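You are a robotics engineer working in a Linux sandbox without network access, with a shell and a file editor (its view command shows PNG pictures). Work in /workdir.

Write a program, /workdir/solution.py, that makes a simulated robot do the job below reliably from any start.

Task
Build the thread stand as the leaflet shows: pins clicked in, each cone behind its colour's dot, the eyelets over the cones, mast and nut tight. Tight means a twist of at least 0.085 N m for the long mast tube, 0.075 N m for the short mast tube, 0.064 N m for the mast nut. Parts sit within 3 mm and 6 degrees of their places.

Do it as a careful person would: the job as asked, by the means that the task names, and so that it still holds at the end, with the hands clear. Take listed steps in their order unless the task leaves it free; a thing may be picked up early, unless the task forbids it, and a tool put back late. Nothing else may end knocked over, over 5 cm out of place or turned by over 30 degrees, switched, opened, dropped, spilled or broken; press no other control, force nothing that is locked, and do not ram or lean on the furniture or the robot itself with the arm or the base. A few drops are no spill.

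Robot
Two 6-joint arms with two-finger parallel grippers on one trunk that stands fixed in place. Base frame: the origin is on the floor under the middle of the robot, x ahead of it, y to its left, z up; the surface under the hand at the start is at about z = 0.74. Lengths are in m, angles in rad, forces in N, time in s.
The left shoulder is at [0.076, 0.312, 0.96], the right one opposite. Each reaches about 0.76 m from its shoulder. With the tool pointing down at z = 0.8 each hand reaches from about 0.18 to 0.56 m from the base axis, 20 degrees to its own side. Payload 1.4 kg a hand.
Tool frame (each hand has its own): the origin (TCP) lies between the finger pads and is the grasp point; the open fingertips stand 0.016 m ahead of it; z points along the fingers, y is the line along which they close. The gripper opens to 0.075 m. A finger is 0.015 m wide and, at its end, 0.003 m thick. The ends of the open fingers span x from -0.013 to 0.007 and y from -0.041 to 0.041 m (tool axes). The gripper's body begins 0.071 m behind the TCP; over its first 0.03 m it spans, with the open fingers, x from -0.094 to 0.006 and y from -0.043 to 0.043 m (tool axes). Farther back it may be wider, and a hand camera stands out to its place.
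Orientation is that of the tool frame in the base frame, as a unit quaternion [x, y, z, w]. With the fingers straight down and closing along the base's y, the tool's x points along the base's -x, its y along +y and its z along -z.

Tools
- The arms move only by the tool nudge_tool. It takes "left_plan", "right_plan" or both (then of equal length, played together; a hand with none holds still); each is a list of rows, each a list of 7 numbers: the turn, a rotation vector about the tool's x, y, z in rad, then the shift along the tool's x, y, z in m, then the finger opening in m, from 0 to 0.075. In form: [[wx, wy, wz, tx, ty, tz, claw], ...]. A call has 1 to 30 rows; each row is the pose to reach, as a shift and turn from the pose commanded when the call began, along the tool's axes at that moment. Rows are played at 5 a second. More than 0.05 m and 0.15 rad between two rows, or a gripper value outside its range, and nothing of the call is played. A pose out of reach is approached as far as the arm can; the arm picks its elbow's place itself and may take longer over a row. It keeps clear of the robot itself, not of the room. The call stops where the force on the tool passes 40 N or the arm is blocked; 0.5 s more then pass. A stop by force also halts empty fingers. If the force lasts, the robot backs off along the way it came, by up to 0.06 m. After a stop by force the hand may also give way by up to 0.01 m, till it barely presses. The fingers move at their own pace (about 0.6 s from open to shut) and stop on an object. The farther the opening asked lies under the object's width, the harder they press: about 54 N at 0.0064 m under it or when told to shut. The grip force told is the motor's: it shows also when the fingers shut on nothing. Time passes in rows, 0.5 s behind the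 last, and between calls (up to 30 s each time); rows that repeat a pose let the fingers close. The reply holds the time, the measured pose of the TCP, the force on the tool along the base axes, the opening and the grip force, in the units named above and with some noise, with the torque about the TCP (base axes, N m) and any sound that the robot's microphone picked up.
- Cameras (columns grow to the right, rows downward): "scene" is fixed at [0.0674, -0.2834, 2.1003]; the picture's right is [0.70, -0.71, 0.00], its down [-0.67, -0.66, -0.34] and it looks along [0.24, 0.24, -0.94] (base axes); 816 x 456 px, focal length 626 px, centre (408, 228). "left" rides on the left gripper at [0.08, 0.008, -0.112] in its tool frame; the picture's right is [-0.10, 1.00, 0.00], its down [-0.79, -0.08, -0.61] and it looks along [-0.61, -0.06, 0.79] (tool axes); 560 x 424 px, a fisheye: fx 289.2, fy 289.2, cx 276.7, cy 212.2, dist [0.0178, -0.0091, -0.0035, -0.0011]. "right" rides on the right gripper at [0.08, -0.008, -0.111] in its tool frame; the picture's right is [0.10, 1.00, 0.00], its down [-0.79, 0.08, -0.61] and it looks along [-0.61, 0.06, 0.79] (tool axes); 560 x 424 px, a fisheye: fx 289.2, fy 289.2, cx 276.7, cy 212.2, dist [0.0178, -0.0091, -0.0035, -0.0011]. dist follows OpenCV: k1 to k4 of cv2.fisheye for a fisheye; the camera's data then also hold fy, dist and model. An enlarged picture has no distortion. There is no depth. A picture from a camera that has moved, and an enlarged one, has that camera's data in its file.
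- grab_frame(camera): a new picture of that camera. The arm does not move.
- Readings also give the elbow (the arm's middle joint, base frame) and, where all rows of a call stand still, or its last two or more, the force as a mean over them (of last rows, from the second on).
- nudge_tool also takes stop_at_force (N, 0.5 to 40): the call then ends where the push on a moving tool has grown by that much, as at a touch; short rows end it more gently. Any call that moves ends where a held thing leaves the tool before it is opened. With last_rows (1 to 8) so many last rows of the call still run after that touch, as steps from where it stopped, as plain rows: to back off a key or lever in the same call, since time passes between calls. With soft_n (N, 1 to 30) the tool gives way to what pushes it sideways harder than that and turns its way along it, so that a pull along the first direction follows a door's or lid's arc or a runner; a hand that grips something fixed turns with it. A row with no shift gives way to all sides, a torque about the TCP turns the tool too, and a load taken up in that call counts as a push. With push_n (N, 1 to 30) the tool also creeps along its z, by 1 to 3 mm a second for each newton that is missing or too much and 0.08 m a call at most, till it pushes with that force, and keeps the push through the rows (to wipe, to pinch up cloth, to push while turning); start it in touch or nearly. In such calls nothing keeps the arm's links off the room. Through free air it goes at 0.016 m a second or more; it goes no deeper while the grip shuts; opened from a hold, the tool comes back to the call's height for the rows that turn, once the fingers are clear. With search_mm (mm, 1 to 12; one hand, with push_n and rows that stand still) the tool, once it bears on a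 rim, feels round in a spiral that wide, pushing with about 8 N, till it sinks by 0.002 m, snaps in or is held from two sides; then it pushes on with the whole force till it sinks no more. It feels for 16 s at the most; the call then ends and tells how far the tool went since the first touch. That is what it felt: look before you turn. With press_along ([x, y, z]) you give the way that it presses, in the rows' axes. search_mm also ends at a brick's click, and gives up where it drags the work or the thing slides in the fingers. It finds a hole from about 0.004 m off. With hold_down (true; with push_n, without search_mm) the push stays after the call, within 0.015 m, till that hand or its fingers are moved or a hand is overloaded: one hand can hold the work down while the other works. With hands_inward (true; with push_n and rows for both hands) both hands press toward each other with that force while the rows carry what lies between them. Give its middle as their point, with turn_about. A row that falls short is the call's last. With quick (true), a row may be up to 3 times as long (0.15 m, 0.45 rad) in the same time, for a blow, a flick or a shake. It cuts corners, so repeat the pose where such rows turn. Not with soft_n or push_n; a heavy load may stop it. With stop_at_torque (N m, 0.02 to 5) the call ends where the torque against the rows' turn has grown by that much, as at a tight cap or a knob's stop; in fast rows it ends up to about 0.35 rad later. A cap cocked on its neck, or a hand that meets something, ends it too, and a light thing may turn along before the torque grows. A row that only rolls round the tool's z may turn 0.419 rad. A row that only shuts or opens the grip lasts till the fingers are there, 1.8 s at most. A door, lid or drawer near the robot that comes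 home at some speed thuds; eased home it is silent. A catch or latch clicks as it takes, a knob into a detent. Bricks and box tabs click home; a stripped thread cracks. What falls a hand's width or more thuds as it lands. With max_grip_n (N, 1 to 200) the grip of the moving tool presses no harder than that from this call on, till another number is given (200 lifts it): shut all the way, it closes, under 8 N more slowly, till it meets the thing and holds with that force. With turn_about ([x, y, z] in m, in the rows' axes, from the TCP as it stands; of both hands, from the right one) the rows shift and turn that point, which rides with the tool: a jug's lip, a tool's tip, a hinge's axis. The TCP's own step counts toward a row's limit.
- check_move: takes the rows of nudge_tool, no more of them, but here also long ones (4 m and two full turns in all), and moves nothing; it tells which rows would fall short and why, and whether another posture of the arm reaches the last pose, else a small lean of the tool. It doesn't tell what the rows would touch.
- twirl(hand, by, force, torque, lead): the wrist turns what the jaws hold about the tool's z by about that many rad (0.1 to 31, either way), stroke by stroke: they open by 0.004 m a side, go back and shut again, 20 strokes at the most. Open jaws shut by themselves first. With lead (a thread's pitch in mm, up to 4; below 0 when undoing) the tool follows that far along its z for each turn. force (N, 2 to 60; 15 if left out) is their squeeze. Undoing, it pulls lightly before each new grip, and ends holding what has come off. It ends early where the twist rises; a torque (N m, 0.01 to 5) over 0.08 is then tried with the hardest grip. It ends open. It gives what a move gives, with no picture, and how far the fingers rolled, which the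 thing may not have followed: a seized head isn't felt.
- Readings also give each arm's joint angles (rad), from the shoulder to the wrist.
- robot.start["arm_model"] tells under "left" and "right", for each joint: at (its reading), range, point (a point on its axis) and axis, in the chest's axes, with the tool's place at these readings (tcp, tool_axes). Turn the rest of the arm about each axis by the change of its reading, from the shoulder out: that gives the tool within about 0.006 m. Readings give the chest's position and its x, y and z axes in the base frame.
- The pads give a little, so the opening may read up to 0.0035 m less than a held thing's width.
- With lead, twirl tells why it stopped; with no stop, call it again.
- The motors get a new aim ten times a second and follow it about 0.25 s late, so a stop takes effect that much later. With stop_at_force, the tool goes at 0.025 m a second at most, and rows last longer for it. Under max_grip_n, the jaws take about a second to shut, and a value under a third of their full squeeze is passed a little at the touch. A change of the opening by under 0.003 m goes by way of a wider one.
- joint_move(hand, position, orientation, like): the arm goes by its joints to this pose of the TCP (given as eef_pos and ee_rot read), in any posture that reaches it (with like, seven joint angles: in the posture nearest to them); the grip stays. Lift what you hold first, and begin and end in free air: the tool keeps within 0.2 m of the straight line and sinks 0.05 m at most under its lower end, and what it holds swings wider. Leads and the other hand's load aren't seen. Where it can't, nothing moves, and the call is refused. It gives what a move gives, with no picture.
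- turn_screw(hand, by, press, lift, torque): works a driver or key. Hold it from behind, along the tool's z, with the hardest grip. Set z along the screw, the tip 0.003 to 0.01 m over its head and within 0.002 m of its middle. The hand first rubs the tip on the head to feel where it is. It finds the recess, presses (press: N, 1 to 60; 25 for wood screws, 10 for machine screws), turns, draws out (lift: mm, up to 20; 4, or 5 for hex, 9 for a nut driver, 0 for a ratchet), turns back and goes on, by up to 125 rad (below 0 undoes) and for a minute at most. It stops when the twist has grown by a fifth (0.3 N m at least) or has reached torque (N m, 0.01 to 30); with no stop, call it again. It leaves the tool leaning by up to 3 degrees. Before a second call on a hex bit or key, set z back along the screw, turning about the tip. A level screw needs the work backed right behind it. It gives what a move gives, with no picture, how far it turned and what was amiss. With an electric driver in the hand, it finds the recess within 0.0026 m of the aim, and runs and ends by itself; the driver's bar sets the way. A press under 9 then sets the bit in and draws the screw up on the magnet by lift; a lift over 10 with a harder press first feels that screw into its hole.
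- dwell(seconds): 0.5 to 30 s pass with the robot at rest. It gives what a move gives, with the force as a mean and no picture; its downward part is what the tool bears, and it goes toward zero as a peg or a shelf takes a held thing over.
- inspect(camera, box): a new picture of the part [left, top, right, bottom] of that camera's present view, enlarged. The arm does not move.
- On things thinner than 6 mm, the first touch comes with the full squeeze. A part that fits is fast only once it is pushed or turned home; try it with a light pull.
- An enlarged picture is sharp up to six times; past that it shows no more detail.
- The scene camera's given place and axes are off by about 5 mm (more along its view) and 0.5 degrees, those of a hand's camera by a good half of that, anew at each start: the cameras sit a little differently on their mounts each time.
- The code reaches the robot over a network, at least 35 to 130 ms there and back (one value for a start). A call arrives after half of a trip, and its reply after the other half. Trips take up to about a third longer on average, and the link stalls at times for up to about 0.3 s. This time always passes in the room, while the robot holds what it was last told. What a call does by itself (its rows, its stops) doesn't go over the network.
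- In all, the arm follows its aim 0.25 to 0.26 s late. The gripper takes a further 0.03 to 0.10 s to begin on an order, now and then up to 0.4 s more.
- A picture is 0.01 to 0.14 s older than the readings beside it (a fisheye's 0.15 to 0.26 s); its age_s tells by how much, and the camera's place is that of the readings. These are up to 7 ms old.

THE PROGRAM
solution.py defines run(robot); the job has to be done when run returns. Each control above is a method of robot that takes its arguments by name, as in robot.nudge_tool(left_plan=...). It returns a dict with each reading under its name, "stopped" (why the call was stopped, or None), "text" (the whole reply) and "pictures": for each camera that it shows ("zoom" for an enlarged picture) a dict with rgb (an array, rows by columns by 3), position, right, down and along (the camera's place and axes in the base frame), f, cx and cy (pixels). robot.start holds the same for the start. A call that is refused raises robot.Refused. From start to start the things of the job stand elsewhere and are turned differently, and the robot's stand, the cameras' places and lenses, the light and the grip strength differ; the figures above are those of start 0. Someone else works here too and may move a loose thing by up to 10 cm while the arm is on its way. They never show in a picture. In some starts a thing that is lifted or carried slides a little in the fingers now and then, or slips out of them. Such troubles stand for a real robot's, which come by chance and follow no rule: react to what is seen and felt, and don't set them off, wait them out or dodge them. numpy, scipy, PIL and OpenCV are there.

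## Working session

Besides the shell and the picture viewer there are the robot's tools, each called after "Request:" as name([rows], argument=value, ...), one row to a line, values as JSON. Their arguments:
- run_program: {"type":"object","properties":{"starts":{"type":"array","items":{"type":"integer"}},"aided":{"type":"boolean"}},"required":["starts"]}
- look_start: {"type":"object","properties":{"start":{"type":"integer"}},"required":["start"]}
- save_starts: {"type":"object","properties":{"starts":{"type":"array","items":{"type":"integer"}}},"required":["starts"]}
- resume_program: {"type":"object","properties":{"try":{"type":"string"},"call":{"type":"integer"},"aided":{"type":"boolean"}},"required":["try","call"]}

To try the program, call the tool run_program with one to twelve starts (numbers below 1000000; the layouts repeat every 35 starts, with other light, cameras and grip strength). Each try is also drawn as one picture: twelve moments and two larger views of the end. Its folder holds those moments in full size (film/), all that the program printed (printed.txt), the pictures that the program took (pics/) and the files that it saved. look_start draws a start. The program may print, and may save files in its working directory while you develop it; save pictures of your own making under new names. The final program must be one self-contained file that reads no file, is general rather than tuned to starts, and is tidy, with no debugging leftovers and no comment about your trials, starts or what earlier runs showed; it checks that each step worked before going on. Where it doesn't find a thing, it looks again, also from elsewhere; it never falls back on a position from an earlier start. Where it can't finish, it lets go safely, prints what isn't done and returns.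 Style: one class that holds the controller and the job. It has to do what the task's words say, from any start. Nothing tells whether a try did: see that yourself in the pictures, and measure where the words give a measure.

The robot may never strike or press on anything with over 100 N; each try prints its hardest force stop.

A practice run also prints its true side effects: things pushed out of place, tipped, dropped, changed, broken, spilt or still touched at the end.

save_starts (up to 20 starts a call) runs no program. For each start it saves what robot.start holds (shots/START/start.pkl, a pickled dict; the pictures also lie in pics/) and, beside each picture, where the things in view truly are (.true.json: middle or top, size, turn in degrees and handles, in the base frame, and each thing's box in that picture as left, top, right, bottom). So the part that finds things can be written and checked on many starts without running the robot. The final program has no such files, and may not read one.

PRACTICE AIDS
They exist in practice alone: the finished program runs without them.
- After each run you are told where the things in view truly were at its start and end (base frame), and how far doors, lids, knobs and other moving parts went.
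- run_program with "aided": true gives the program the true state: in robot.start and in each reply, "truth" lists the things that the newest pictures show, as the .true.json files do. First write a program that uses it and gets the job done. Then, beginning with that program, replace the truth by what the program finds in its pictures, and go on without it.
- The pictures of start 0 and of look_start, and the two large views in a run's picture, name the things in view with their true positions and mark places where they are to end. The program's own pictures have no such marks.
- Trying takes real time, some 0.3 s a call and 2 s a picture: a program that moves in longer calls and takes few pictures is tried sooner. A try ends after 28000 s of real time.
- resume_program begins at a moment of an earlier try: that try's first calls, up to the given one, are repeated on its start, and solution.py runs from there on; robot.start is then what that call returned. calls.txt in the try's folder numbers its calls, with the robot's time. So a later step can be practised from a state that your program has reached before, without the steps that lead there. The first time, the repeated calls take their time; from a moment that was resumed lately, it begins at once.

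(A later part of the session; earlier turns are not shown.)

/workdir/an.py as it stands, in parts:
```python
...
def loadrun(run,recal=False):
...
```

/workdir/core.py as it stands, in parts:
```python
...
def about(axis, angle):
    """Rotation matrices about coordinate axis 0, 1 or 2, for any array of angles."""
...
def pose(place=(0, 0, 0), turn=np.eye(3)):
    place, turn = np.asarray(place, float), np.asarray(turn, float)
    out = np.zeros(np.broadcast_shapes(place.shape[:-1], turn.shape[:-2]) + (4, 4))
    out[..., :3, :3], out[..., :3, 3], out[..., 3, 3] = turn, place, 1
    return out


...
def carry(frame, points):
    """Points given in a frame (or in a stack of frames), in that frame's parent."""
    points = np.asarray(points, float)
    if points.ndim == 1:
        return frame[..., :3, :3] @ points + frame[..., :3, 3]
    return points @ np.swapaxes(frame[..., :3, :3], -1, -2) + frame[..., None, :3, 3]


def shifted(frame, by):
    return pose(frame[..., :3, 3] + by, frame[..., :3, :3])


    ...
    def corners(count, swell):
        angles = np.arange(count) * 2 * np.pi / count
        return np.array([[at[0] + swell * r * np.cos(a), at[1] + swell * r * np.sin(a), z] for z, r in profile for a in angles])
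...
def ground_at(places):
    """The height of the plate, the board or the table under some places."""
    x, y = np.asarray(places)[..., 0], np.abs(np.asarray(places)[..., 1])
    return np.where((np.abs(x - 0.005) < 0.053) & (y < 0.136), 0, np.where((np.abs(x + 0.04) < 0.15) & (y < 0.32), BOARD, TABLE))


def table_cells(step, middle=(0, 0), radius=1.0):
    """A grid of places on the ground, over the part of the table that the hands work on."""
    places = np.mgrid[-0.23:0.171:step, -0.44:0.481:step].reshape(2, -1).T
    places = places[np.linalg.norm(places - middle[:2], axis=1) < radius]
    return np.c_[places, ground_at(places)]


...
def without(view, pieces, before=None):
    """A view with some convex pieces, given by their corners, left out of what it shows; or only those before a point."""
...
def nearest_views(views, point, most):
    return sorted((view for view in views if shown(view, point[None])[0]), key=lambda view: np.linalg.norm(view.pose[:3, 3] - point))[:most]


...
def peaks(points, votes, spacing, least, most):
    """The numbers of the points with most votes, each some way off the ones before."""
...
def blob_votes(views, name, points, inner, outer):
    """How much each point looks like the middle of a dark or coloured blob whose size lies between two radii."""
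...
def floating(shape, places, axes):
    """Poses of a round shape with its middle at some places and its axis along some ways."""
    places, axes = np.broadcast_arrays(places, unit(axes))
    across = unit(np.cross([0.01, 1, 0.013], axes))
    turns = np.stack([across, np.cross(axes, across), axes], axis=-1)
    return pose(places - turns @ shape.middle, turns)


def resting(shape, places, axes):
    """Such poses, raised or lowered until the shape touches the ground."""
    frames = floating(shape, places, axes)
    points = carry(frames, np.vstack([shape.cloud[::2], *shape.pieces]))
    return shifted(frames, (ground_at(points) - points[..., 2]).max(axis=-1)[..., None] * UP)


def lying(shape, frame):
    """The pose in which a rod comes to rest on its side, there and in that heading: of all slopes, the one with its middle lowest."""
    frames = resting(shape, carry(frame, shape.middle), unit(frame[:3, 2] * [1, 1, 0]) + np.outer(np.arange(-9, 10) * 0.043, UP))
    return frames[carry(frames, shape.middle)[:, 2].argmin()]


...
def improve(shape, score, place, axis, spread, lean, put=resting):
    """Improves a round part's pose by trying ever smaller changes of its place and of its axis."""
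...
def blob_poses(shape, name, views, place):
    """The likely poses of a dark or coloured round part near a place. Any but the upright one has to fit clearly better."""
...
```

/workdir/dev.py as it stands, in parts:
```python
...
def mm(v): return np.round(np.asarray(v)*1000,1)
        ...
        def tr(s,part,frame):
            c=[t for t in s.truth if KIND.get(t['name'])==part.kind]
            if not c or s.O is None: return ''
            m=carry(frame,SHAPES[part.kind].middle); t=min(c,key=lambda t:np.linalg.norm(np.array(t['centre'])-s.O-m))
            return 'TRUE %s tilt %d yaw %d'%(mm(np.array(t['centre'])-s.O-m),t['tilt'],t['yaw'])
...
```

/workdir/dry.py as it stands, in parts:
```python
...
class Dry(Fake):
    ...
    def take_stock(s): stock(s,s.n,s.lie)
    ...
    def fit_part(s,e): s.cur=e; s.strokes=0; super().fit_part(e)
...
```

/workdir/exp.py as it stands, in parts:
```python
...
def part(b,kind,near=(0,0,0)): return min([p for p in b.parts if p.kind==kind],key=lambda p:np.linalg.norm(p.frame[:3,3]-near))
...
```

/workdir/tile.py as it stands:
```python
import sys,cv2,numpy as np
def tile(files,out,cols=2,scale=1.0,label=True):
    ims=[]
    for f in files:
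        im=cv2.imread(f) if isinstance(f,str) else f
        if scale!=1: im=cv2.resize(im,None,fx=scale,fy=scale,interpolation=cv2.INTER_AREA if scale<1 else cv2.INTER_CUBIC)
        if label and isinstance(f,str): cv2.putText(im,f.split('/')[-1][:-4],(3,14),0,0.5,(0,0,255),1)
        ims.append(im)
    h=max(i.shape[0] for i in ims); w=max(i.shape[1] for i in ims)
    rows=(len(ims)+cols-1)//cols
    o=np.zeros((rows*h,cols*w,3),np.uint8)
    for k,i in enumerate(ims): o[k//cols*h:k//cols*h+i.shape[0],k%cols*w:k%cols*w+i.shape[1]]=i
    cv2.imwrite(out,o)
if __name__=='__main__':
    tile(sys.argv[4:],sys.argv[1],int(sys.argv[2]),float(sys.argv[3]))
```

```bash
cd /workdir; cat /tmp/a14.py; cat an.py | head -50; sed -n 1,140p src/c_shapes.py
```

```text
from an import *
import glob,sys,time
# survey-level candidates of holders and nuts against the truth
for run in sys.argv[1:]:
    b,V,L=loadrun(run)
    lt=[t for t in b.robot.start['truth'] if t['name']=='long mast tube']; O=np.array([lt[0]['centre'][0]-0.045,lt[0]['centre'][1]+0.18,0.769])
    k=next(k for k,v in enumerate(V) if not v.whole); views=[v for v in V[:k-1]]; T=max([v.truth for v in views],key=len)
    for p in b.parts[1:5]: p.frame=[q for q in V[k+7].state['parts'] if q.colour==p.colour][0].frame
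    t0=time.time(); s=run[-3:]
    found=b.candidates('holder',None,7,views,table_cells(0.005)); done=[]
    for one in found:
        m=carry(one.frame,SHAPES['holder'].middle)
        if any(np.linalg.norm(m-d)<0.028 for d in done): continue
        done.append(m); t=min([t for t in T if t['name'] in KIND],key=lambda t:np.linalg.norm(np.array(t['centre'])-O-m)); d=np.linalg.norm((np.array(t['centre'])-O-m)[:2])
        s+=' | %.2f t%d %s'%(one.score,np.arccos(min(1,one.frame[2,2]))/DEG,('T%d e%d'%(t['tilt'],d*1000)) if d<0.02 and t['name']=='cone holder' else 'FALSE '+(t['name'][:6] if d<0.03 else ''))
    print(s,'%.0fs'%(time.time()-t0),flush=True)
import sys; sys.path.insert(0,'/workdir')
from dev import *
from tile import tile
np.set_printoptions(precision=3,suppress=True,linewidth=200)
def loadrun(run,recal=False):
    D=pickle.load(open(f'/workdir/runs/{run}/log.pkl','rb'))
    b=ThreadStandBuilder(Record(start=D['start']))
    for s in SIDES: b.arms[s].__dict__.update(D['arms'][s])
    V=[]; b.base=D.get('base')
    import glob
    fs=sorted([f for f in glob.glob(f'/workdir/runs/{run}/pics/*.png') if not f.split('/')[-1].startswith('000')],key=lambda f:int(f.split('/')[-1].split('_')[0]))
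    for k,d in enumerate(D['views']):
        v=Record(**d); V.append(v)
        if 'rgb' not in d:
            v.file=fs[k]; v.rgb=cv2.imread(fs[k])[:,:,::-1].copy()
            if v.whole: b.reply=v.reply; v.past_hand=v.free=b.free_mask(v.side)
        v.whole=hasattr(v,'free') or d.get('whole',False); v.maps={}; v.reach=getattr(v,"reach",0.5); v.pose0=v.pose; b.place_view(v)
    if recal:
        import re
        for a in b.arms.values(): a.eye=a.mount; a.eye_shifts=[]; a.sightings=[]; a.fit=np.r_[a.fit[:9],np.zeros(9)]; a.masks.clear()
        for v in V[:recal if recal>1 else 24]:
            if not v.whole: break
            b.learn_from(v)
        for v in V:
            b.place_view(v)
            if v.whole and hasattr(v,'reply'): b.reply=v.reply; v.free=b.free_mask(v.side)*unhidden(v,v.pose,b.trunk(v.side))
    b.reply=[r for n,a,r in D['log'] if 'left_eef_pos' in r][-1]; b.saved=D['parts']
    return b,V,D['log']
def bgr(a): return np.clip(a,0,255).astype(np.uint8)[:,:,::-1].copy()
def overlay(v,items,gain=0.8,scale=1):
    im=bgr(255*(v.rgb/255)**gain)
    if scale!=1: im=cv2.resize(im,None,fx=scale,fy=scale,interpolation=cv2.INTER_CUBIC)
    for kind,F in items:
        ln=outline(SHAPES[kind],F,v,[])
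        for q in ln.pixels: cv2.circle(im,tuple(np.rint(((q+.5)*scale-.5)*16).astype(int)),10,(0,0,255),-1,cv2.LINE_AA,4)
    return im
def crop(v,items,centre,half=0.04,out=200):
    c=project(v,centre); h=half*v.f/np.linalg.norm(centre-v.pose[:3,3]); k=out/(2*h)
    M=np.array([[k,0,out/2-k*c[0]],[0,k,out/2-k*c[1]]]); im=bgr(cv2.warpAffine(255*(v.rgb/255)**0.7,M,(out,out),flags=cv2.INTER_CUBIC))
    for kind,F in items:
        for q in outline(SHAPES[kind],F,v,[]).pixels: cv2.circle(im,tuple(np.rint((M@[*q,1])*16).astype(int)),10,(0,0,255),-1,cv2.LINE_AA,4)
    return im
def sideview(v,origin,ex,ey,xr,yr,res,grid=0.01,gain=1):
    xs=np.arange(xr[0],xr[1],res); ys=np.arange(yr[1],yr[0],-res)
    P=np.array(origin)+xs[None,:,None]*np.array(ex)+ys[:,None,None]*np.array(ey)
    im=bgr(255*(np.maximum(sample(v.rgb,project(v,P)),0)/255)**(1/gain))
    ov=im.copy()
    for k in range(int(np.ceil(xr[0]/grid)),int(xr[1]/grid)+1):
        x=int(round((k*grid-xr[0])/res)); cv2.line(ov,(x,0),(x,len(ys)),(0,255,255) if k else (0,0,255),1); cv2.putText(im,'%d'%round(k*grid*1000),(x+1,10),0,0.33,(255,0,255),1);cv2.putText(ov,'%d'%round(k*grid*1000),(x+1,10),0,0.33,(255,0,255),1)
    for k in range(int(np.ceil(yr[0]/grid)),int(yr[1]/grid)+1):


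# ---------------------------------------------------------------- shapes (given in mm, kept in m)

def turned(profile, at=(0, 0)):
    """A convex piece turned about z from (height, radius) pairs: its corners, finely and coarsely."""
    def corners(count, swell):
        angles = np.arange(count) * 2 * np.pi / count
        return np.array([[at[0] + swell * r * np.cos(a), at[1] + swell * r * np.sin(a), z] for z, r in profile for a in angles])
    ends = (profile[0], profile[-1])
    fine, slope = corners(40, 1.0), (ends[1][1] - ends[0][1]) / (ends[1][0] - ends[0][0])
    bulge = max(r - ends[0][1] - slope * (z - ends[0][0]) for z, r in profile)
    profile = [(z, r + bulge) for z, r in ends]
    return fine, corners(12, 1.02)


def block(xs, ys, zs):
    return (np.array(list(itertools.product(xs, ys, zs)), float),) * 2


def blade(profile, angle):
    """A thin upright plate through the z axis, from (height, radius) pairs."""
    return (np.array([(x, y, z) for z, r in profile for x in (-r, r) for y in (-0.8, 0.8)]) @ about(2, angle),) * 2


def faces_of(corners):
    """The planes that bound a convex piece, always fourteen of them."""
    planes = ConvexHull(np.asarray(corners, float) / 1000).equations
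    return np.resize(planes[np.unique(planes.round(4) + 0.0, axis=0, return_index=True)[1]], (14, 4))


def shape_of(*pieces, **more):
    """A shape's solid pieces, and points along its edges with the two faces that meet there."""
    edges = []
    for number, (corners, _) in enumerate(pieces):
        hull = ConvexHull(corners / 1000)
        for a, neighbours in enumerate(hull.neighbors):
            for b in neighbours[neighbours > a]:
                one, two = hull.equations[[a, b], :3]
                if one @ two < 0.9999:
                    start, end = hull.points[np.intersect1d(hull.simplices[a], hull.simplices[b])]
                    count = max(1, round(np.linalg.norm(end - start) / 0.002))
                    edges += [[*start + (end - start) * (k + 0.5) / count, *unit(end - start), *one, *two, number,
                               np.linalg.norm(end - start) / count] for k in range(count)]
    edges, corners = np.array(edges), np.vstack([piece[0] for piece in pieces]) / 1000
    cloud = edges[np.unique(np.rint(edges[:, :3] / 0.006), axis=0, return_index=True)[1], :3]
    return Record(cloud=cloud, points=edges[:, :3], along=edges[:, 3:6], faces=(edges[:, 6:9], edges[:, 9:12]), piece=edges[:, 12].astype(int),
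                  lengths=edges[:, 13], solids=np.array([faces_of(piece[1]) for piece in pieces]), corners=corners,
                  pieces=[piece[1] / 1000 for piece in pieces],
                  middle=(corners.min(axis=0) + corners.max(axis=0)) / 2, span=np.ptp(corners, axis=0), height=corners[:, 2].max(), **more)


def round_hull(*profile):
    """What a round part's silhouette is made from: its two widest rings, and how much it tapers."""
    (low, wide), (high, narrow) = profile
    rings = [(1.017 * r * np.cos(a), 1.017 * r * np.sin(a), z) for z, r in profile for a in np.arange(12) * np.pi / 6]
    return {'hull': np.array(rings) / 1000, 'taper': np.arctan2(wide - narrow, high - low)}


EYELETS = HOLES + [-0.045, 0, 0.007]
SHAPES = {
    'stud': shape_of(turned([(0, 5), (13, 5), (14, 4)]), shade=0),
    'rest': shape_of(turned([(0, 11), (16, 11)]), shade=0),
    'long tube': shape_of(turned([(0, 8.4), (115, 8.4)]), turned([(115, 3.8), (125.7, 3.8), (127, 2.8)]),
                          shade=0, shaft=(0.115, 0.0084), taper=0.0),
    'short tube': shape_of(turned([(0, 7), (80, 7)]), turned([(80, 2.8), (102.7, 2.8), (104, 2)]),
                           shade=0, shaft=(0.08, 0.007), taper=0.0),
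    'pin': shape_of(turned([(0, 2.8), (1.2, 4), (11, 4)]), turned([(11, 7.5), (14, 7.5)]), turned([(14, 4), (95.2, 4), (97, 2.2)]),
                    shade=0, shaft=(0.095, 0.004), taper=0.043),
    'holder': shape_of(turned([(0, 19), (2, 19)]), *(blade([(2, 18.8), (33.7, 15)], k * np.pi / 4) for k in range(4)),
                       shade=1, finned=True, bores=(0.0045, 0.0045), **round_hull((0, 19), (34, 14.4))),
    'cone': shape_of(turned([(0, 22), (6, 22)]), turned([(6, 25), (9, 26), (87, 18.5), (90, 16.5)]),
                     turned([(90, 12), (100, 11)]), shade=0, bores=(0.0195, 0.009), **round_hull((7, 26), (88, 18))),
    'nut': shape_of(turned([(0, 8.9), (3, 8.9)]), turned([(3, 11.8), (14, 11.8)]), shade=1, bores=(0.003, 0.003), **round_hull((1.5, 11.8), (14, 11.8))),
    'arm': shape_of(turned([(0, 9), (14, 9)]), block((-6, 6), (-108, -6), (3, 11)), block((-6, 6), (6, 108), (3, 11)),
                    *(turned([(5.5, 6), (8.5, 6)], at) for at in EYELETS[:, :2] * 1000), shade=0),
}
STUD = np.array([0.045, 0.0, 0.0])


def solids_at(solids, frame):
    normals = solids[..., :3] @ frame[:3, :3].T
    return np.concatenate([normals, solids[..., 3:] - normals @ frame[:3, 3:]], axis=-1)


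def outside(solids, points):
    """How far points lie outside the nearest of some solids (negative: inside)."""
    heights = solids[..., :3] @ points.reshape(-1, 3).T + solids[..., 3:]
    return heights.max(axis=1).min(axis=0).reshape(points.shape[:-1])


BOARD, TABLE = -0.018, -0.029
BENCH = shape_of(block((-190, 110), (-320, 320), (-29, -18)), block((-48, 58), (-136, 136), (-18, 0)))
GROUND = np.vstack([BENCH.solids, [faces_of(block((-900, 900), (-900, 900), (-200, -29))[0])]])
WALL = faces_of(block((-900, 900), (630, 900), (-200, 900))[0])
ANY_LEAFLET = np.array([(x + z / 2, y, z) for x in (150, 500) for y in (-330, 320) for z in (-29, 260)])
LEAFLET = np.array([(x, y, z) for x, z in ((-5, 0), (152, 260), (200, 260), (200, 0)) for y in (-220, 220)], float)
UNSEEN = faces_of(block((-240, 200), (-600, 600), (-200, 113))[0])
TRUNK = shape_of(block((-300, 165), (-450, 450), (800, 862)), *(turned([(862, 42), (1000, 42)], (60, y)) for y in (-300, 300)), shade=1)
TRUNK.lengths[TRUNK.points[:, 0] < 0.1649] = 0


def ground_at(places):
    """The height of the plate, the board or the table under some places."""
    x, y = np.asarray(places)[..., 0], np.abs(np.asarray(places)[..., 1])
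    return np.where((np.abs(x - 0.005) < 0.053) & (y < 0.136), 0, np.where((np.abs(x + 0.04) < 0.15) & (y < 0.32), BOARD, TABLE))


def table_cells(step, middle=(0, 0), radius=1.0):
    """A grid of places on the ground, over the part of the table that the hands work on."""
    places = np.mgrid[-0.23:0.171:step, -0.44:0.481:step].reshape(2, -1).T
    places = places[np.linalg.norm(places - middle[:2], axis=1) < radius]
    return np.c_[places, ground_at(places)]


def wedge(*sections):
    """The corners of a piece of a finger, from sections given as (z, back edge, thickness)."""
    return np.array([(x, y, z) for z, back, thick in sections for x in (7, back) for y in (0, thick)], float)


FINGER = [wedge((16, -7, 3.5), (-15, -30, 10)), wedge((-15, -30, 10), (-35, -64, 28)), wedge((-35, -64, 28), (-45, -92, 30), (-56, -92, 30))]
BODY = [block(*spans)[0] for spans in (((-94, 7), (-48, 48), (-55, -90)), ((-74, -14), (-30, 30), (-90, -200)),
                                       ((-14, 70), (-12, 12), (-112, -135)), ((66, 100), (-22, 22), (-104, -140)))]
FINGERTIPS = shape_of(*[((wedge((17, -6.4, 2.3), (-14, -29.5, 8.2)).clip(None, [6, 99, 99]) + [-1, 38.5, 0]) * [1, sign, 1],) * 2
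                        for sign in (1, -1)], shade=1)
FINGERTIPS.lengths[FINGERTIPS.points[:, 2] < -0.0135] = 0


HAND_BALLS = np.array([(0, 0, -5, 45), (-20, 22, -55, 40), (-20, -22, -55, 40), (-65, 22, -60, 40), (-65, -22, -60, 40),
                       (-44, 0, -120, 35), (-44, 0, -160, 35), (20, 0, -123, 20), (50, 0, -123, 20), (83, 0, -122, 25)]) / 1000


@functools.lru_cache(maxsize=None)
def gripper_at(gap_mm):
    pieces = [(piece + [0, gap_mm / 2, 0]) * [1, sign, 1] for piece in FINGER for sign in (1, -1)] + BODY
    return Record(solids=np.array([faces_of(piece) for piece in pieces]), corners=np.vstack(pieces) / 1000)


def gripper(gap):
    """The fingers and the gripper's body in the tool's frame, as solids and as their corners."""
```

```bash
cd /workdir; cat > /tmp/a15.py <<'E'
import sys; sys.path.append('/workdir')
from an import *
for run in sys.argv[1:]:
    b,V,L=loadrun(run)
    lt=[t for t in b.robot.start['truth'] if t['name']=='long mast tube']; O=np.array([lt[0]['centre'][0]-0.045,lt[0]['centre'][1]+0.18,0.769])
    k=next(k for k,v in enumerate(V) if not v.whole); views=[v for v in V[:k-1]]; T=max([v.truth for v in views],key=len)
    for p in b.parts[1:5]: p.frame=[q for q in V[k+7].state['parts'] if q.colour==p.colour][0].frame
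    known = [carry(frame, piece) for shape, frame in b.known() for piece in shape.pieces]
    sh=SHAPES['holder']; cells=table_cells(0.005)
    radius, points = sh.corners[:, 0].max(), cells + 0.4 * sh.height * UP
    votes = blob_votes([without(view, known) for view in views], 'dark', points, 0.35 * radius, max(1.5 * radius, 0.6 * sh.height))
    pk=peaks(points, votes, 1.8 * radius, 0.3, 9)
    for t in T:
        if t['name']!='cone holder': continue
        c=np.array(t['centre'])-O; j=min(pk,key=lambda j:np.linalg.norm(points[j]-c)); near=[without(view, known, points[j]) for view in nearest_views(views, points[j], 8)]
        ps=blob_poses(sh,'dark',near,points[j]); tr=improve(sh,functools.partial(blob_scores,sh,'dark',near),c,UP,0.002,0)
        print(run,mm(c),t['tilt'],'peak off',mm(points[j]-c)[:2],'true %.2f'%tr.score,[(round(float(p.score),2),int(np.arccos(min(1,p.frame[2,2]))/DEG),int(1000*np.linalg.norm(carry(p.frame,sh.middle)-c))) for p in ps])
E
python /tmp/a15.py 029_start332 029_start337
```

```text
029_start332 [-78. 190.  -1.] 0 peak off [-7.  0.] true 0.74 [(0.74, 0, 1), (0.38, 174, 3), (0.26, 94, 2)]
029_start332 [150. 309. -12.] 0 peak off [-10.   1.] true 0.70 [(0.7, 0, 0), (0.43, 16, 8), (0.42, 102, 3), (0.35, 177, 1)]
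029_start332 [109. 370. -12.] 0 peak off [ -9. -10.] true 0.77 [(0.77, 0, 0), (0.42, 104, 3), (0.42, 174, 2)]
029_start332 [-84. 348. -12.] 97 peak off [-1. -3.] true 0.32 [(0.31, 0, 2), (0.68, 101, 1), (0.41, 17, 6), (0.34, 21, 7), (0.33, 101, 5)]
029_start337 [115. 357. -12.] 0 peak off [-10.  -7.] true 0.59 [(0.59, 0, 1), (0.38, 99, 1), (0.36, 102, 7)]
029_start337 [153. 265. -12.] 0 peak off [-13.  -5.] true 0.56 [(0.56, 0, 4), (0.44, 11, 8), (0.33, 103, 5), (0.34, 104, 13)]
029_start337 [-171.  331.   -5.] 30 peak off [ 1. -1.] true 0.24 [(0.31, 0, 11), (0.53, 25, 1), (0.31, 101, 6), (0.36, 115, 10)]
029_start337 [ 51. 338.  -7.] 20 peak off [-11.   2.] true 0.55 [(0.55, 0, 8), (0.6, 18, 0), (0.38, 12, 3), (0.32, 101, 6), (0.33, 167, 4)]
```

```bash
cd /workdir; ls runs | tail -40; ls runs/029_start332; cat /tmp/s.py; grep -h "twist" runs/029_*/out.txt | grep thread | tail -5; for d in runs/02[789]_*; do echo $d $(grep "twist" $d/out.txt | tail -1 | sed 's/.*twist//'); done
```

```text
022_start118
023_start144
023_start146
023_start147
023_start153
023_start157
023_start162
025_start210
025_start212
025_start213
025_start215
025_start219
025_start220
026_start0
026_start1
026_start4
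027_start247
027_start251
027_start252
027_start255
027_start259
027_start267
028_start286
028_start287
028_start292
028_start302
029_start316
029_start321
029_start322
029_start323
029_start332
029_start337
029_start344
029_start348
030_start400
030_start403
030_start409
030_start414
030_start421
030_start428
calls.txt
e0.pkl
e1.pkl
e10.pkl
e11.pkl
e12.pkl
e13.pkl
e14.pkl
e15.pkl
e16.pkl
e2.pkl
e3.pkl
e4.pkl
e5.pkl
e6.pkl
e7.pkl
e8.pkl
e9.pkl
film
film.png
log.pkl
out.txt
pics
printed.txt
solution.py
import re,sys
for f in sys.argv[1:]:
    out=[]; extra=[]
    for l in open(f):
        if re.match(r'^[a-z].* t \d',l) and 'call' in l: out.append([l.split(' t ')[0]+('*' if 'array' in l else ''),''])
        elif not out: continue
        elif l.startswith('  pick'): out[-1][1]+='(%s)'%l.split()[-2]
        elif l.startswith('  hover'): out[-1][1]+='h'
        elif l.startswith('   held'): out[-1][1]+=l.split()[1]
        elif 'PECK' in l: out[-1][1]+='P'
        elif 'WIGGLE' in l: out[-1][1]+='W'
        elif l.startswith('    closer'): out[-1][1]+='c'
        elif l.startswith('   cand'): out[-1][1]+='?'
        elif l.startswith('  seen'): out[-1][1]+='s'
        elif l.startswith('  tighten'): out[-1][1]+='T'
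        elif l.startswith('  plate'): out[-1][1]+=' plate'+re.sub(r'\s+',' ',l[l.index('['):].strip())
        elif '!!' in l: out[-1][1]+='!'
        elif 'heard' in l: out[-1][1]+='<'+l.split('heard ')[1].split(' call')[0].replace('snap','S')+'>'
        elif l.startswith(('Stopped','While','Trace')): extra.append(l.strip())
    print(f.split('/')[1],'; '.join(a+b for a,b in out),*extra)
   stroke 16 22.7 25.5 0.09 [4.7, -0.7, 3.2] [ 0.3 -1.2  0.8] [4.  0.7 1.1] twist 0.07 [('thread', -90.0), ('long m', -95.0), ('short ', -90.0), ('mast n', 50.0)]
   stroke 16 22.6 20.8 0.02 [-2.1, -0.5, -0.6] [ 0.4 -0.8  0.1] [4.  0.5 1. ] twist 0.05 [('thread', -90.0), ('long m', -95.0), ('short ', -90.0), ('mast n', -62.0)]
   stroke 16 22.8 26.1 0.04 [1.0, -1.4, -0.1] [ 0.5 -1.1  1.6] [3.8 0.4 1.1] twist 0.00 [('thread', -90.0), ('long m', -95.0), ('short ', -90.0), ('mast n', -174.0)]
   stroke 16 23.0 20.9 0.2 [-3.6, -0.4, 0.2] [ 0.7 -1.4  1.9] [4.1 0.5 1.2] twist 0.20 [('thread', -90.0), ('long m', -95.0), ('short ', -90.0), ('mast n', 78.0)]
   stroke 6 22.5 25.5 0.25 [0.9, -1.0, 2.6] [ 0.8  0.3 -0.8] [4.2 0.3 0.9] twist 0.24 [('thread', -90.0), ('long m', -95.0), ('short ', -90.0), ('mast n', 71.0)]
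runs/027_start247
runs/027_start251
runs/027_start252
runs/027_start255
runs/027_start259
runs/027_start267
runs/028_start286
runs/028_start287
runs/028_start292 0.21 [('thread', -90.0), ('long m', -80.0), ('short ', -61.0), ('mast n', -162.0)]
runs/028_start302 0.19 [('thread', -90.0), ('long m', -80.0), ('short ', -51.0), ('mast n', 124.0)]
runs/029_start316 0.44 [('long m', -75.0), ('short ', -111.0)]
runs/029_start321
runs/029_start322 0.35 [('long m', -91.0), ('short ', -80.0)]
runs/029_start323 0.28 [('long m', -80.0), ('short ', -56.0)]
runs/029_start332 0.20 [('thread', -91.0), ('long m', -90.0), ('short ', -85.0), ('mast n', 110.0)]
runs/029_start337 0.32 [('thread', -90.0), ('long m', -80.0), ('short ', -40.0), ('mast n', 42.0)]
runs/029_start344 0.22 [('thread', -91.0), ('long m', -80.0), ('short ', -56.0), ('mast n', 18.0)]
runs/029_start348 0.24 [('thread', -90.0), ('long m', -95.0), ('short ', -90.0), ('mast n', 71.0)]
```

```bash
cd /workdir; grep -h "LOST\|^drop" runs/030_*/out.txt | cut -c1-100 | grep LOST; cat fake.py; cat dry.py; cat g1.py
```

```text
LOST cone [ -10. -121.   50.] 0 -93.0 view 46
LOST pin [  5. 228.  32.] 0 -63.0 view 52
LOST pin [ 55. 252.  32.] 0 -89.0 view 58
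LOST long tube [43.  0. 68.] 0 165.0 view 64
LOST short tube [  60. -226.   34.] 0 -86.0 view 70
LOST nut [ 39. 271. -11.] 180 -52.0 view 76
LOST cone [ 152. -192.   -7.] 95 -12.0 view 46
LOST arm [-64.  -2.  11.] 10 -106.0 view 52
LOST pin [ 28. 277.  -7.] 98 -13.0 view 58
LOST pin [26. 48.  6.] 92 -5.0 view 64
LOST long tube [-22. -50.   8.] 90 -46.0 view 70
LOST short tube [  45. -250.   34.] 0 -90.0 view 76
LOST nut [ 82. 199. -11.] 0 -72.0 view 82
LOST cone [  0. -92.  50.] 0 -105.0 view 48
LOST arm [ 31. -22.  34.] 83 -88.0 view 54
LOST pin [  5. 228.  32.] 0 -90.0 view 60
LOST pin [ 45. 123.   4.] 90 -3.0 view 66
LOST long tube [-31.  14.   8.] 90 49.0 view 72
LOST short tube [37. 62.  7.] 90 33.0 view 78
LOST nut [ 76. 280. -11.] 0 -90.0 view 84
LOST cone [  -6. -211.   32.] 0 -90.0 view 45
LOST arm [5. 7. 7.] 0 -100.0 view 51
LOST pin [  5. 228.  32.] 0 -89.0 view 57
LOST pin [ 55. 240.  36.] 15 -101.0 view 63
LOST long tube [102. -11.  -6.] 107 -154.0 view 63
LOST short tube [  79. -126.   34.] 0 -75.0 view 69
LOST cone [  4. -91.  50.] 0 -110.0 view 46
LOST arm [-69. -20.  -3.] 26 -87.0 view 52
LOST pin [-66.  49. -12.] 92 19.0 view 58
LOST pin [ 56. 252.  32.] 0 -101.0 view 64
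LOST long tube [  45. -180.   45.] 0 -90.0 view 70
LOST short tube [12. 65.  7.] 90 -157.0 view 76
LOST cone [   1. -210.    4.] 95 174.0 view 46
LOST arm [-117.    0.   -3.] 0 -90.0 view 52
LOST pin [ 11. 228.  43.] 0 -90.0 view 58
LOST pin [52. 61.  6.] 92 162.0 view 64
LOST long tube [  51. -146.   45.] 0 -87.0 view 70
LOST short tube [  76. -171.   34.] 0 -79.0 view 76
LOST nut [ 84.  74. -11.] 0 7.0 view 82
# offline stand-in for planning checks: perfect arms, synthetic marks
from dev import *
import cam
def layout(s):
    T=cam.truth(s); lt=[t for t in T if t['name']=='long mast tube'][0]
    return T,np.array([lt['centre'][0]-0.045,lt['centre'][1]+0.18,0.769])
class Fake(ThreadStandBuilder):
    def __init__(s,n):
        st=pickle.load(open(f'/workdir/shots/{n}/start.pkl','rb')); super().__init__(Record(start=st)); s.reply=dict(st); s.T,s.O=layout(n); s.t=0; s.pics=0
    def call(s,name,**a):
        if name=='nudge_tool':
            for side in SIDES:
                if side+'_plan' in a:
                    p=a[side+'_plan']; r=p[-1]; T=s.arms[side].aim@pose(r[3:6],spin(r[:3])); s.t+=0.5+0.2*len(p)
                    s.reply[side+'_eef_pos']=T[:3,3]; s.reply[side+'_ee_rot']=Rotation.from_matrix(T[:3,:3]).as_quat(); s.reply[side+'_finger_gap']=r[6]
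            s.reply['stopped']=None; s.reply['text']=''
            return s.reply
    def take(s,side,box=None):
        arm=s.arms[side]; v=Record(**vars(arm.lens)); v.past_hand=s.free_mask(side); v.side=side; v.gap=s.gap(side); v.q=backward(arm.links,s.read(side))[0]; s.pics+=1
        return s.place_view(v)
    def learn_from(s,v): s.arms[v.side].sightings.append(0); return s.place_view(v)
    def find_plate(s,side):
        old=core.plate_in; core.plate_in=lambda v,h:s.arms[side].root@pose(s.O)
        try: return super().find_plate(side)
        finally: core.plate_in=old
LYING={6:None,7:None,17:None}
def stock(b,n,lie=None):
    "fills in the parts from the truth"
    b.searching=False
    for s in SIDES: b.arms[s].root=pose(-b.O)
    b.leaflet=carry(pose([0.15,-0.02,TABLE]),LEAFLET/1000)
    for t in b.T:
        if t['name'] not in KIND: continue
        k=KIND[t['name']]; c=np.array(t['centre'])-b.O; col=None; sh=SHAPES[k]
        if k=='cone': col=[['green','red'],['blue','yellow']][int(c[0]>-0.098)][int(c[1]<-0.222)]
        p=[p for p in b.parts if p.kind==k and p.frame is None and p.colour==col][0]
        if t['tilt']>60: ax=np.r_[np.cos(lie),np.sin(lie),-0.12]
        elif t['tilt']>5:
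            d=np.array([-1,0,0]) if c[0]<-0.185 else np.array([0,1,0]); ax=d*np.sin(t['tilt']*DEG)+UP*np.cos(t['tilt']*DEG)
        else: ax=UP
        F=resting(sh,c,ax) if k!='arm' else pose(c-sh.middle); p.frame=shifted(F,c-carry(F,sh.middle))
    for p in b.parts[1:]:
        for place in HANDLING[p.kind].rests: p.home=p.frame; b.fixtures.append(carry(p.frame,[*place,0])*[1,1,0]+BOARD*UP+SHAPES['rest'].cloud)
import os; os.environ['OMP_NUM_THREADS']=os.environ['OPENBLAS_NUM_THREADS']='1'
from fake import *
import io,contextlib
cv2.setNumThreads(1)
core.fit_shape=lambda shape,frame,sights,moves:Record(frame=frame,share=0.6,seen=50,score=1)
core.measure_marks=lambda v,w:(list(w),project(v,MARKS[list(w)]))
core.match_marks=lambda v:([],None)
class Dry(Fake):
    calls=0; strokes=0; cur=None; truth=[]
    def __init__(s,n,lie):
        super().__init__(n); s.robot=Record(Refused=KeyError); s.n=n; s.lie=lie; s.notes=[]
        for k in SIDES: s.reply[k+'_force']=s.reply[k+'_wrist_torque']=[0,0,0]
    def take_stock(s): stock(s,s.n,s.lie)
    def stocked(s): pass
    def find_again(s,part,place):
        s.notes.append('again')
        for k in SIDES: s.park(k,OPEN)
        if part.frame[2,2]>0.7: part.frame=resting(SHAPES[part.kind],carry(part.frame,SHAPES[part.kind].middle),UP)
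    def keep_watch(s):
        for k in SIDES: s.park(k,OPEN)
    def peek(s,*a): pass
    def checkpoint(s,n): pass
    def tr(s,*a): return ''
    def fit_part(s,e): s.cur=e; s.strokes=0; super().fit_part(e)
    def look_at(s,sides,points,*a,**k):
        r=super().look_at(sides,points,*a,**k)
        if r is None: s.notes.append('nolook:%s%d'%(s.cur.name,len(sides)))
        return r
    def travel(s,side,goal,opening=None):
        r=super().travel(side,goal,opening)
        if not r: s.notes.append('noway:%s/%s'%(s.cur.name,sys._getframe(1).f_code.co_name))
        return r
    def plan(s,parts,e):
        p=super().plan(parts,e)
        if p.stages: s.notes.append(('rough:' if p.rough else 'stage:')+e.name)
        return p
    def call(s,name,**a):
        r=super().call(name,**a); s.calls+=1; r['t']=round(s.t)
        for k in SIDES:
            if k+'_plan' in a:
                if r[k+'_finger_gap']==0: r[k+'_finger_gap']=HANDLING[s.cur.kind].width
                if s.cur and s.cur.kind=='pin': s.clicks+=1
        return r
    def stroke(s,side,tools,opening):
        super().stroke(side,tools,opening); s.strokes+=apart(tools[0],tools[-1])[1]/2/np.pi
        return 0.3*(s.strokes>HANDLING[s.cur.kind].thread.turns)
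if __name__=='__main__':
  for a in sys.argv[1:]:
    n,lie=(a.split(':')+[0])[:2]; b=Dry(int(n),float(lie)*DEG); t0=time.process_time(); f=io.StringIO()
    try:
        with contextlib.redirect_stdout(f): b.build()
    finally: open('/tmp/dry_%s.txt'%a,'w').write(f.getvalue())
    print(a,'cpu %.0f t %.0f calls %d pics %d'%(time.process_time()-t0,b.t,b.calls,b.pics),b.notes,[l[:70] for l in f.getvalue().split('\n') if l.startswith(('Stopped','While'))],flush=True)
from an import *
import re,glob,core
TP={**pickle.load(open('/tmp/tp1.pkl','rb')),**pickle.load(open('/tmp/tp2.pkl','rb'))}
def case(run):
    b,V,L=loadrun(run); txt=open(f'runs/{run}/out.txt').read()
    a,e=map(int,re.findall(r'SURVEY \w+ view (\d+)',txt)); views=V[a:e]; restore(b,V[a])
    lost=[Record(kind=m[0],c=np.array(m[1].split(),float)/1000,tilt=int(m[2]),k=int(m[3])) for m in re.findall(r'LOST ([a-z ]+) \[(.*?)\] (\d+) \S+ view (\d+)',txt)]
    for one,nxt,F in zip(lost,[l.k for l in lost[1:]]+[len(V)],TP[run]): one.views=V[one.k:nxt]; one.frame=F
    b.first_views=[v for v in V[:a] if v.whole][:28]; b.leaflet=carry(find_leaflet(b.first_views),LEAFLET/1000)
    return b,views,lost
if __name__=='__main__':
  kinds=sys.argv[1].split(',')
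  for run in sys.argv[2:]:
    b,views,lost=case('030_start'+run); parts=list(b.parts); b.tr=lambda *a:''
    for l in lost:
        if l.kind.split()[-1] not in kinds or not l.views: continue
        sh=SHAPES[l.kind]; part=Record(kind=l.kind,colour='blue' if l.kind=='cone' else None,frame=None,seat=None,home=None if l.kind in ('cone','nut') else 1)
        b.parts=[p for p in parts if p.frame is not None]+[Record(kind=o.kind,colour=None,frame=o.frame,seat=None) for o in lost if o is not l]+[part]
        def look_at(sides,points,skip,eyes):
            global cur
            cur=l.views[2*len(eyes):2*len(eyes)+2]
            return 'left' if cur and np.linalg.norm(points.mean(axis=0)-l.c)<0.06 else None
        b.look_at=look_at; b.take=lambda s:cur[0]; b.sight=lambda s,p,f,m:(cur[1],np.vstack([solids_at(s.solids,f) for s,f in b.known()]))
        import io,contextlib; o=io.StringIO(); t0=time.time()
        with contextlib.redirect_stdout(o): b.find(part,views,table_cells(0.005,l.c,0.2),[])
        F=part.frame; tr=' '.join('c'+x.split()[-1] if 'cand' in x else 'v'+x.split()[-1] for x in o.getvalue().strip().split('\n') if x)
        print(run,l.kind,l.tilt,'NOT FOUND' if F is None else 'e%.1f a%d'%(1000*np.linalg.norm(carry(F,sh.middle)-l.c),np.arccos(np.clip(F[:3,2]@l.frame[:3,2],-1,1))/DEG),tr,'%.0fs'%(time.time()-t0),flush=True)
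```

```bash
cd /workdir; cat > dry2.py <<'E'
# dry test of fetching fallen parts
from dry import *
def seat_upto(b,k):
    for e in ERRANDS[:k]:
        p=[p for p in b.parts if (p.kind,p.colour)==(e.kind,e.colour) and p.seat is None][0]; p.seat=e.seat
def fallen(b,part,rnd,mode):
    sh=SHAPES[part.kind]; things=np.vstack([carry(f,s.cloud) for s,f in b.known([part])]+b.fixtures[1:])
    for _ in range(200):
        c=part.frame[:3,3]*rnd.uniform(0.2,1)+rnd.normal(0,0.04,3)
        a=rnd.uniform(0,2*np.pi); ax=np.array([np.cos(a),np.sin(a),0])
        if part.kind=='arm':
            F=pose(c*[1,1,0],about(2,rnd.normal(0,0.5))); P=carry(F,sh.cloud); F=shifted(F,(ground_at(P)-P[:,2]).max()*UP)
        elif mode=='lie': F=lying(sh,floating(sh,c,ax)) if hasattr(sh,'shaft') else resting(sh,c,ax-np.sin(sh.taper)*UP)
        else: F=resting(sh,c,UP if mode=='up' else -UP)
        P=carry(F,sh.cloud)
        if cdist(P,things).min()>0.002 and P[:,0].max()<0.16 and P[:,0].min()>-0.2 and (mode=='lie' or part.kind=='arm' or np.ptp(ground_at(P))==0): return F
if __name__=='__main__':
  ks=list(map(int,sys.argv[1].split(','))); mode=sys.argv[2]; ok=0; N=int(sys.argv[3]); n0=int(sys.argv[4]) if len(sys.argv)>4 else 0
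  for i in range(n0,n0+N):
    rnd=np.random.default_rng(i); n=int(rnd.integers(35)); k=ks[i%len(ks)]; e=ERRANDS[k]
    b=Dry(n,1.0); f=io.StringIO(); t0=time.process_time()
    with contextlib.redirect_stdout(f):
        b.take_stock(); seat_upto(b,k); like=[p for p in b.parts if (p.kind,p.colour)==(e.kind,e.colour) and p.seat is None]; part=like[0]
        F=part.frame=fallen(b,part,rnd,mode); b.tighten=lambda p:True; b.locate_plate=lambda:None
        for p in like[1:]: p.colour='x'
        try: b.fit_part(e); r='ok'; ok+=1
        except RuntimeError as x: r='FAIL '+str(x)
    steps=[' '.join(l.split(' call ')[1].split()[1:5]) for l in f.getvalue().split('\n') if ' call ' in l and 'lean' in l]
    print(i,n,e.name,np.round(carry(F,SHAPES[part.kind].middle)*1000),F[:3,2].round(2),r,steps,[x for x in b.notes if 'nolook' not in x],'%.0fs'%(time.process_time()-t0),flush=True)
  print(ok,'of',N)
E
(python dry2.py 2,3,4,5 lie 12 > /tmp/d1.txt &  python dry2.py 0,1 lie 12 > /tmp/d2.txt; wait); cat /tmp/d1.txt /tmp/d2.txt
```

```text
0 29 pin [28. 79.  6.] [ 0.85 -0.52 -0.04] FAIL no grip reaches the pin and its seat [] [] 1s
1 16 pin [ 28. 211. -12.] [ 0.02 -1.   -0.04] FAIL no grip reaches the pin and its seat [] [] 1s
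2 29 pin [50. 83.  4.] [-0.92 -0.38  0.  ] FAIL no grip reaches the pin and its seat [] [] 1s
3 28 pin [38. 75.  4.] [-0.91  0.41  0.  ] FAIL no grip reaches the pin and its seat [] [] 6s
4 25 pin [ 70. 136. -12.] [-0.71  0.7  -0.04] FAIL no grip reaches the pin and its seat [] [] 1s
5 23 pin [-36. 152.  -1.] [ 0.54 -0.8   0.25] ok ['left lean 75 4.6'] [] 4s
6 15 pin [-76.  91. -12.] [-0.48  0.88 -0.04] FAIL no grip reaches the pin and its seat [] [] 1s
7 33 pin [65. 32. -1.] [-0.32  0.92  0.25] ok ['left lean 25 4.1'] [] 2s
8 25 pin [-49. 164.  -3.] [-0.76  0.62 -0.21] FAIL no grip reaches the pin and its seat [] [] 1s
9 14 pin [-64. 124.  -2.] [ 0.84 -0.5   0.21] FAIL no grip reaches the pin and its seat [] [] 1s
10 27 pin [-11.  85.   6.] [ 0.66  0.75 -0.04] FAIL no grip reaches the pin and its seat [] [] 6s
11 4 pin [ 82. 131. -12.] [ 0.9  -0.44 -0.04] FAIL no grip reaches the pin and its seat [] [] 1s
2 of 12
0 29 long tube [ 44. -71.   9.] [ 0.85 -0.52  0.  ] FAIL no grip reaches the long tube and its seat ['right lean 112 10.7'] ['stage:long tube'] 5s
1 16 short tube [  56. -292.  -11.] [-0.89  0.46  0.  ] FAIL no grip reaches the short tube and its seat [] [] 0s
2 29 long tube [   3. -177.    1.] [-0.13 -0.97 -0.21] FAIL no grip reaches the long tube and its seat [] [] 1s
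3 28 short tube [  34. -120.    7.] [-0.91  0.41  0.  ] FAIL no grip reaches the short tube and its seat [] [] 0s
4 25 long tube [ 94. -83.  -4.] [-0.69  0.68  0.25] FAIL no grip reaches the long tube and its seat [] [] 1s
5 23 short tube [  28. -195.  -11.] [-0.74  0.67  0.  ] FAIL no grip reaches the short tube and its seat [] [] 0s
6 15 long tube [  93. -122.   -3.] [ 0.94  0.05 -0.33] FAIL no grip reaches the long tube and its seat [] [] 1s
7 33 short tube [  30. -265.  -11.] [ 0.7  -0.71  0.  ] FAIL no grip reaches the short tube and its seat [] [] 0s
8 25 long tube [ 61. -61.   8.] [ 0.05  1.   -0.04] FAIL no grip reaches the long tube and its seat [] [] 1s
9 14 short tube [ 9. 38.  7.] [ 0.22 -0.98  0.  ] FAIL no grip reaches the short tube and its seat [] [] 0s
10 27 long tube [-15. -55.   9.] [0.66 0.75 0.  ] ok ['left lean 75 4.5'] [] 2s
11 4 short tube [  76. -170.  -11.] [ 0.9  -0.44  0.  ] FAIL no grip reaches the short tube and its seat [] [] 0s
1 of 12
```

```bash
cd /workdir; cp -r src /tmp/src_031; cat ed.py; grep -n "grasps\|\.costs" src/*.py dev.py | grep -v "^src/n_plan\|^src/e_kit"; grep -n "def leaning" -A6 src/a_geom.py
```

```text
def sub(f,*pairs):
    f='/workdir/'+f; s=open(f).read()
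    for a,b in pairs:
        assert s.count(a)==1,(f,a,s.count(a)); s=s.replace(a,b)
    open(f,'w').write(s)
src/o_job.py:63:    def spun_grasps(self, part):
src/o_job.py:64:        """The grasps that the present grip on a part amounts to, as the part may be turned any way about its axis."""
src/o_job.py:72:            tools = frame @ self.spun_grasps(part)
src/o_job.py:152:            grasps = self.spun_grasps(part)
src/o_job.py:153:            efforts, early = (row[0] for row in self.seat_efforts(side, part, errand, grasps[None]))
src/o_job.py:155:            seat = self.plate @ errand.seat @ grasps[k] @ part.grip
src/o_job.py:315:        for grasp in plan.grasps[[-1, 0]]:
src/o_job.py:322:        tools = shifted(pose([*axis, seat[2, 3]]) @ plan.grasps, np.outer(np.linspace(0.0005, -0.0005, len(plan.grasps)), UP))
dev.py:87:            g=b.spun_grasps(part); ef=b.seat_efforts(side,part,e,g[None])[0][0]; goal=shifted(e.seat,(e.depth+HOVER)*UP)@g[ef.argmin()]
90:def leaning(heading, lean):
91-    """Tool orientation: fingers down, then leaned toward a heading; they close level."""
92-    return about(2, heading) @ about(1, np.pi - np.asarray(lean))
93-
94-
95-def apart(a, b):
96-    """Distance and angle between two poses."""
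```

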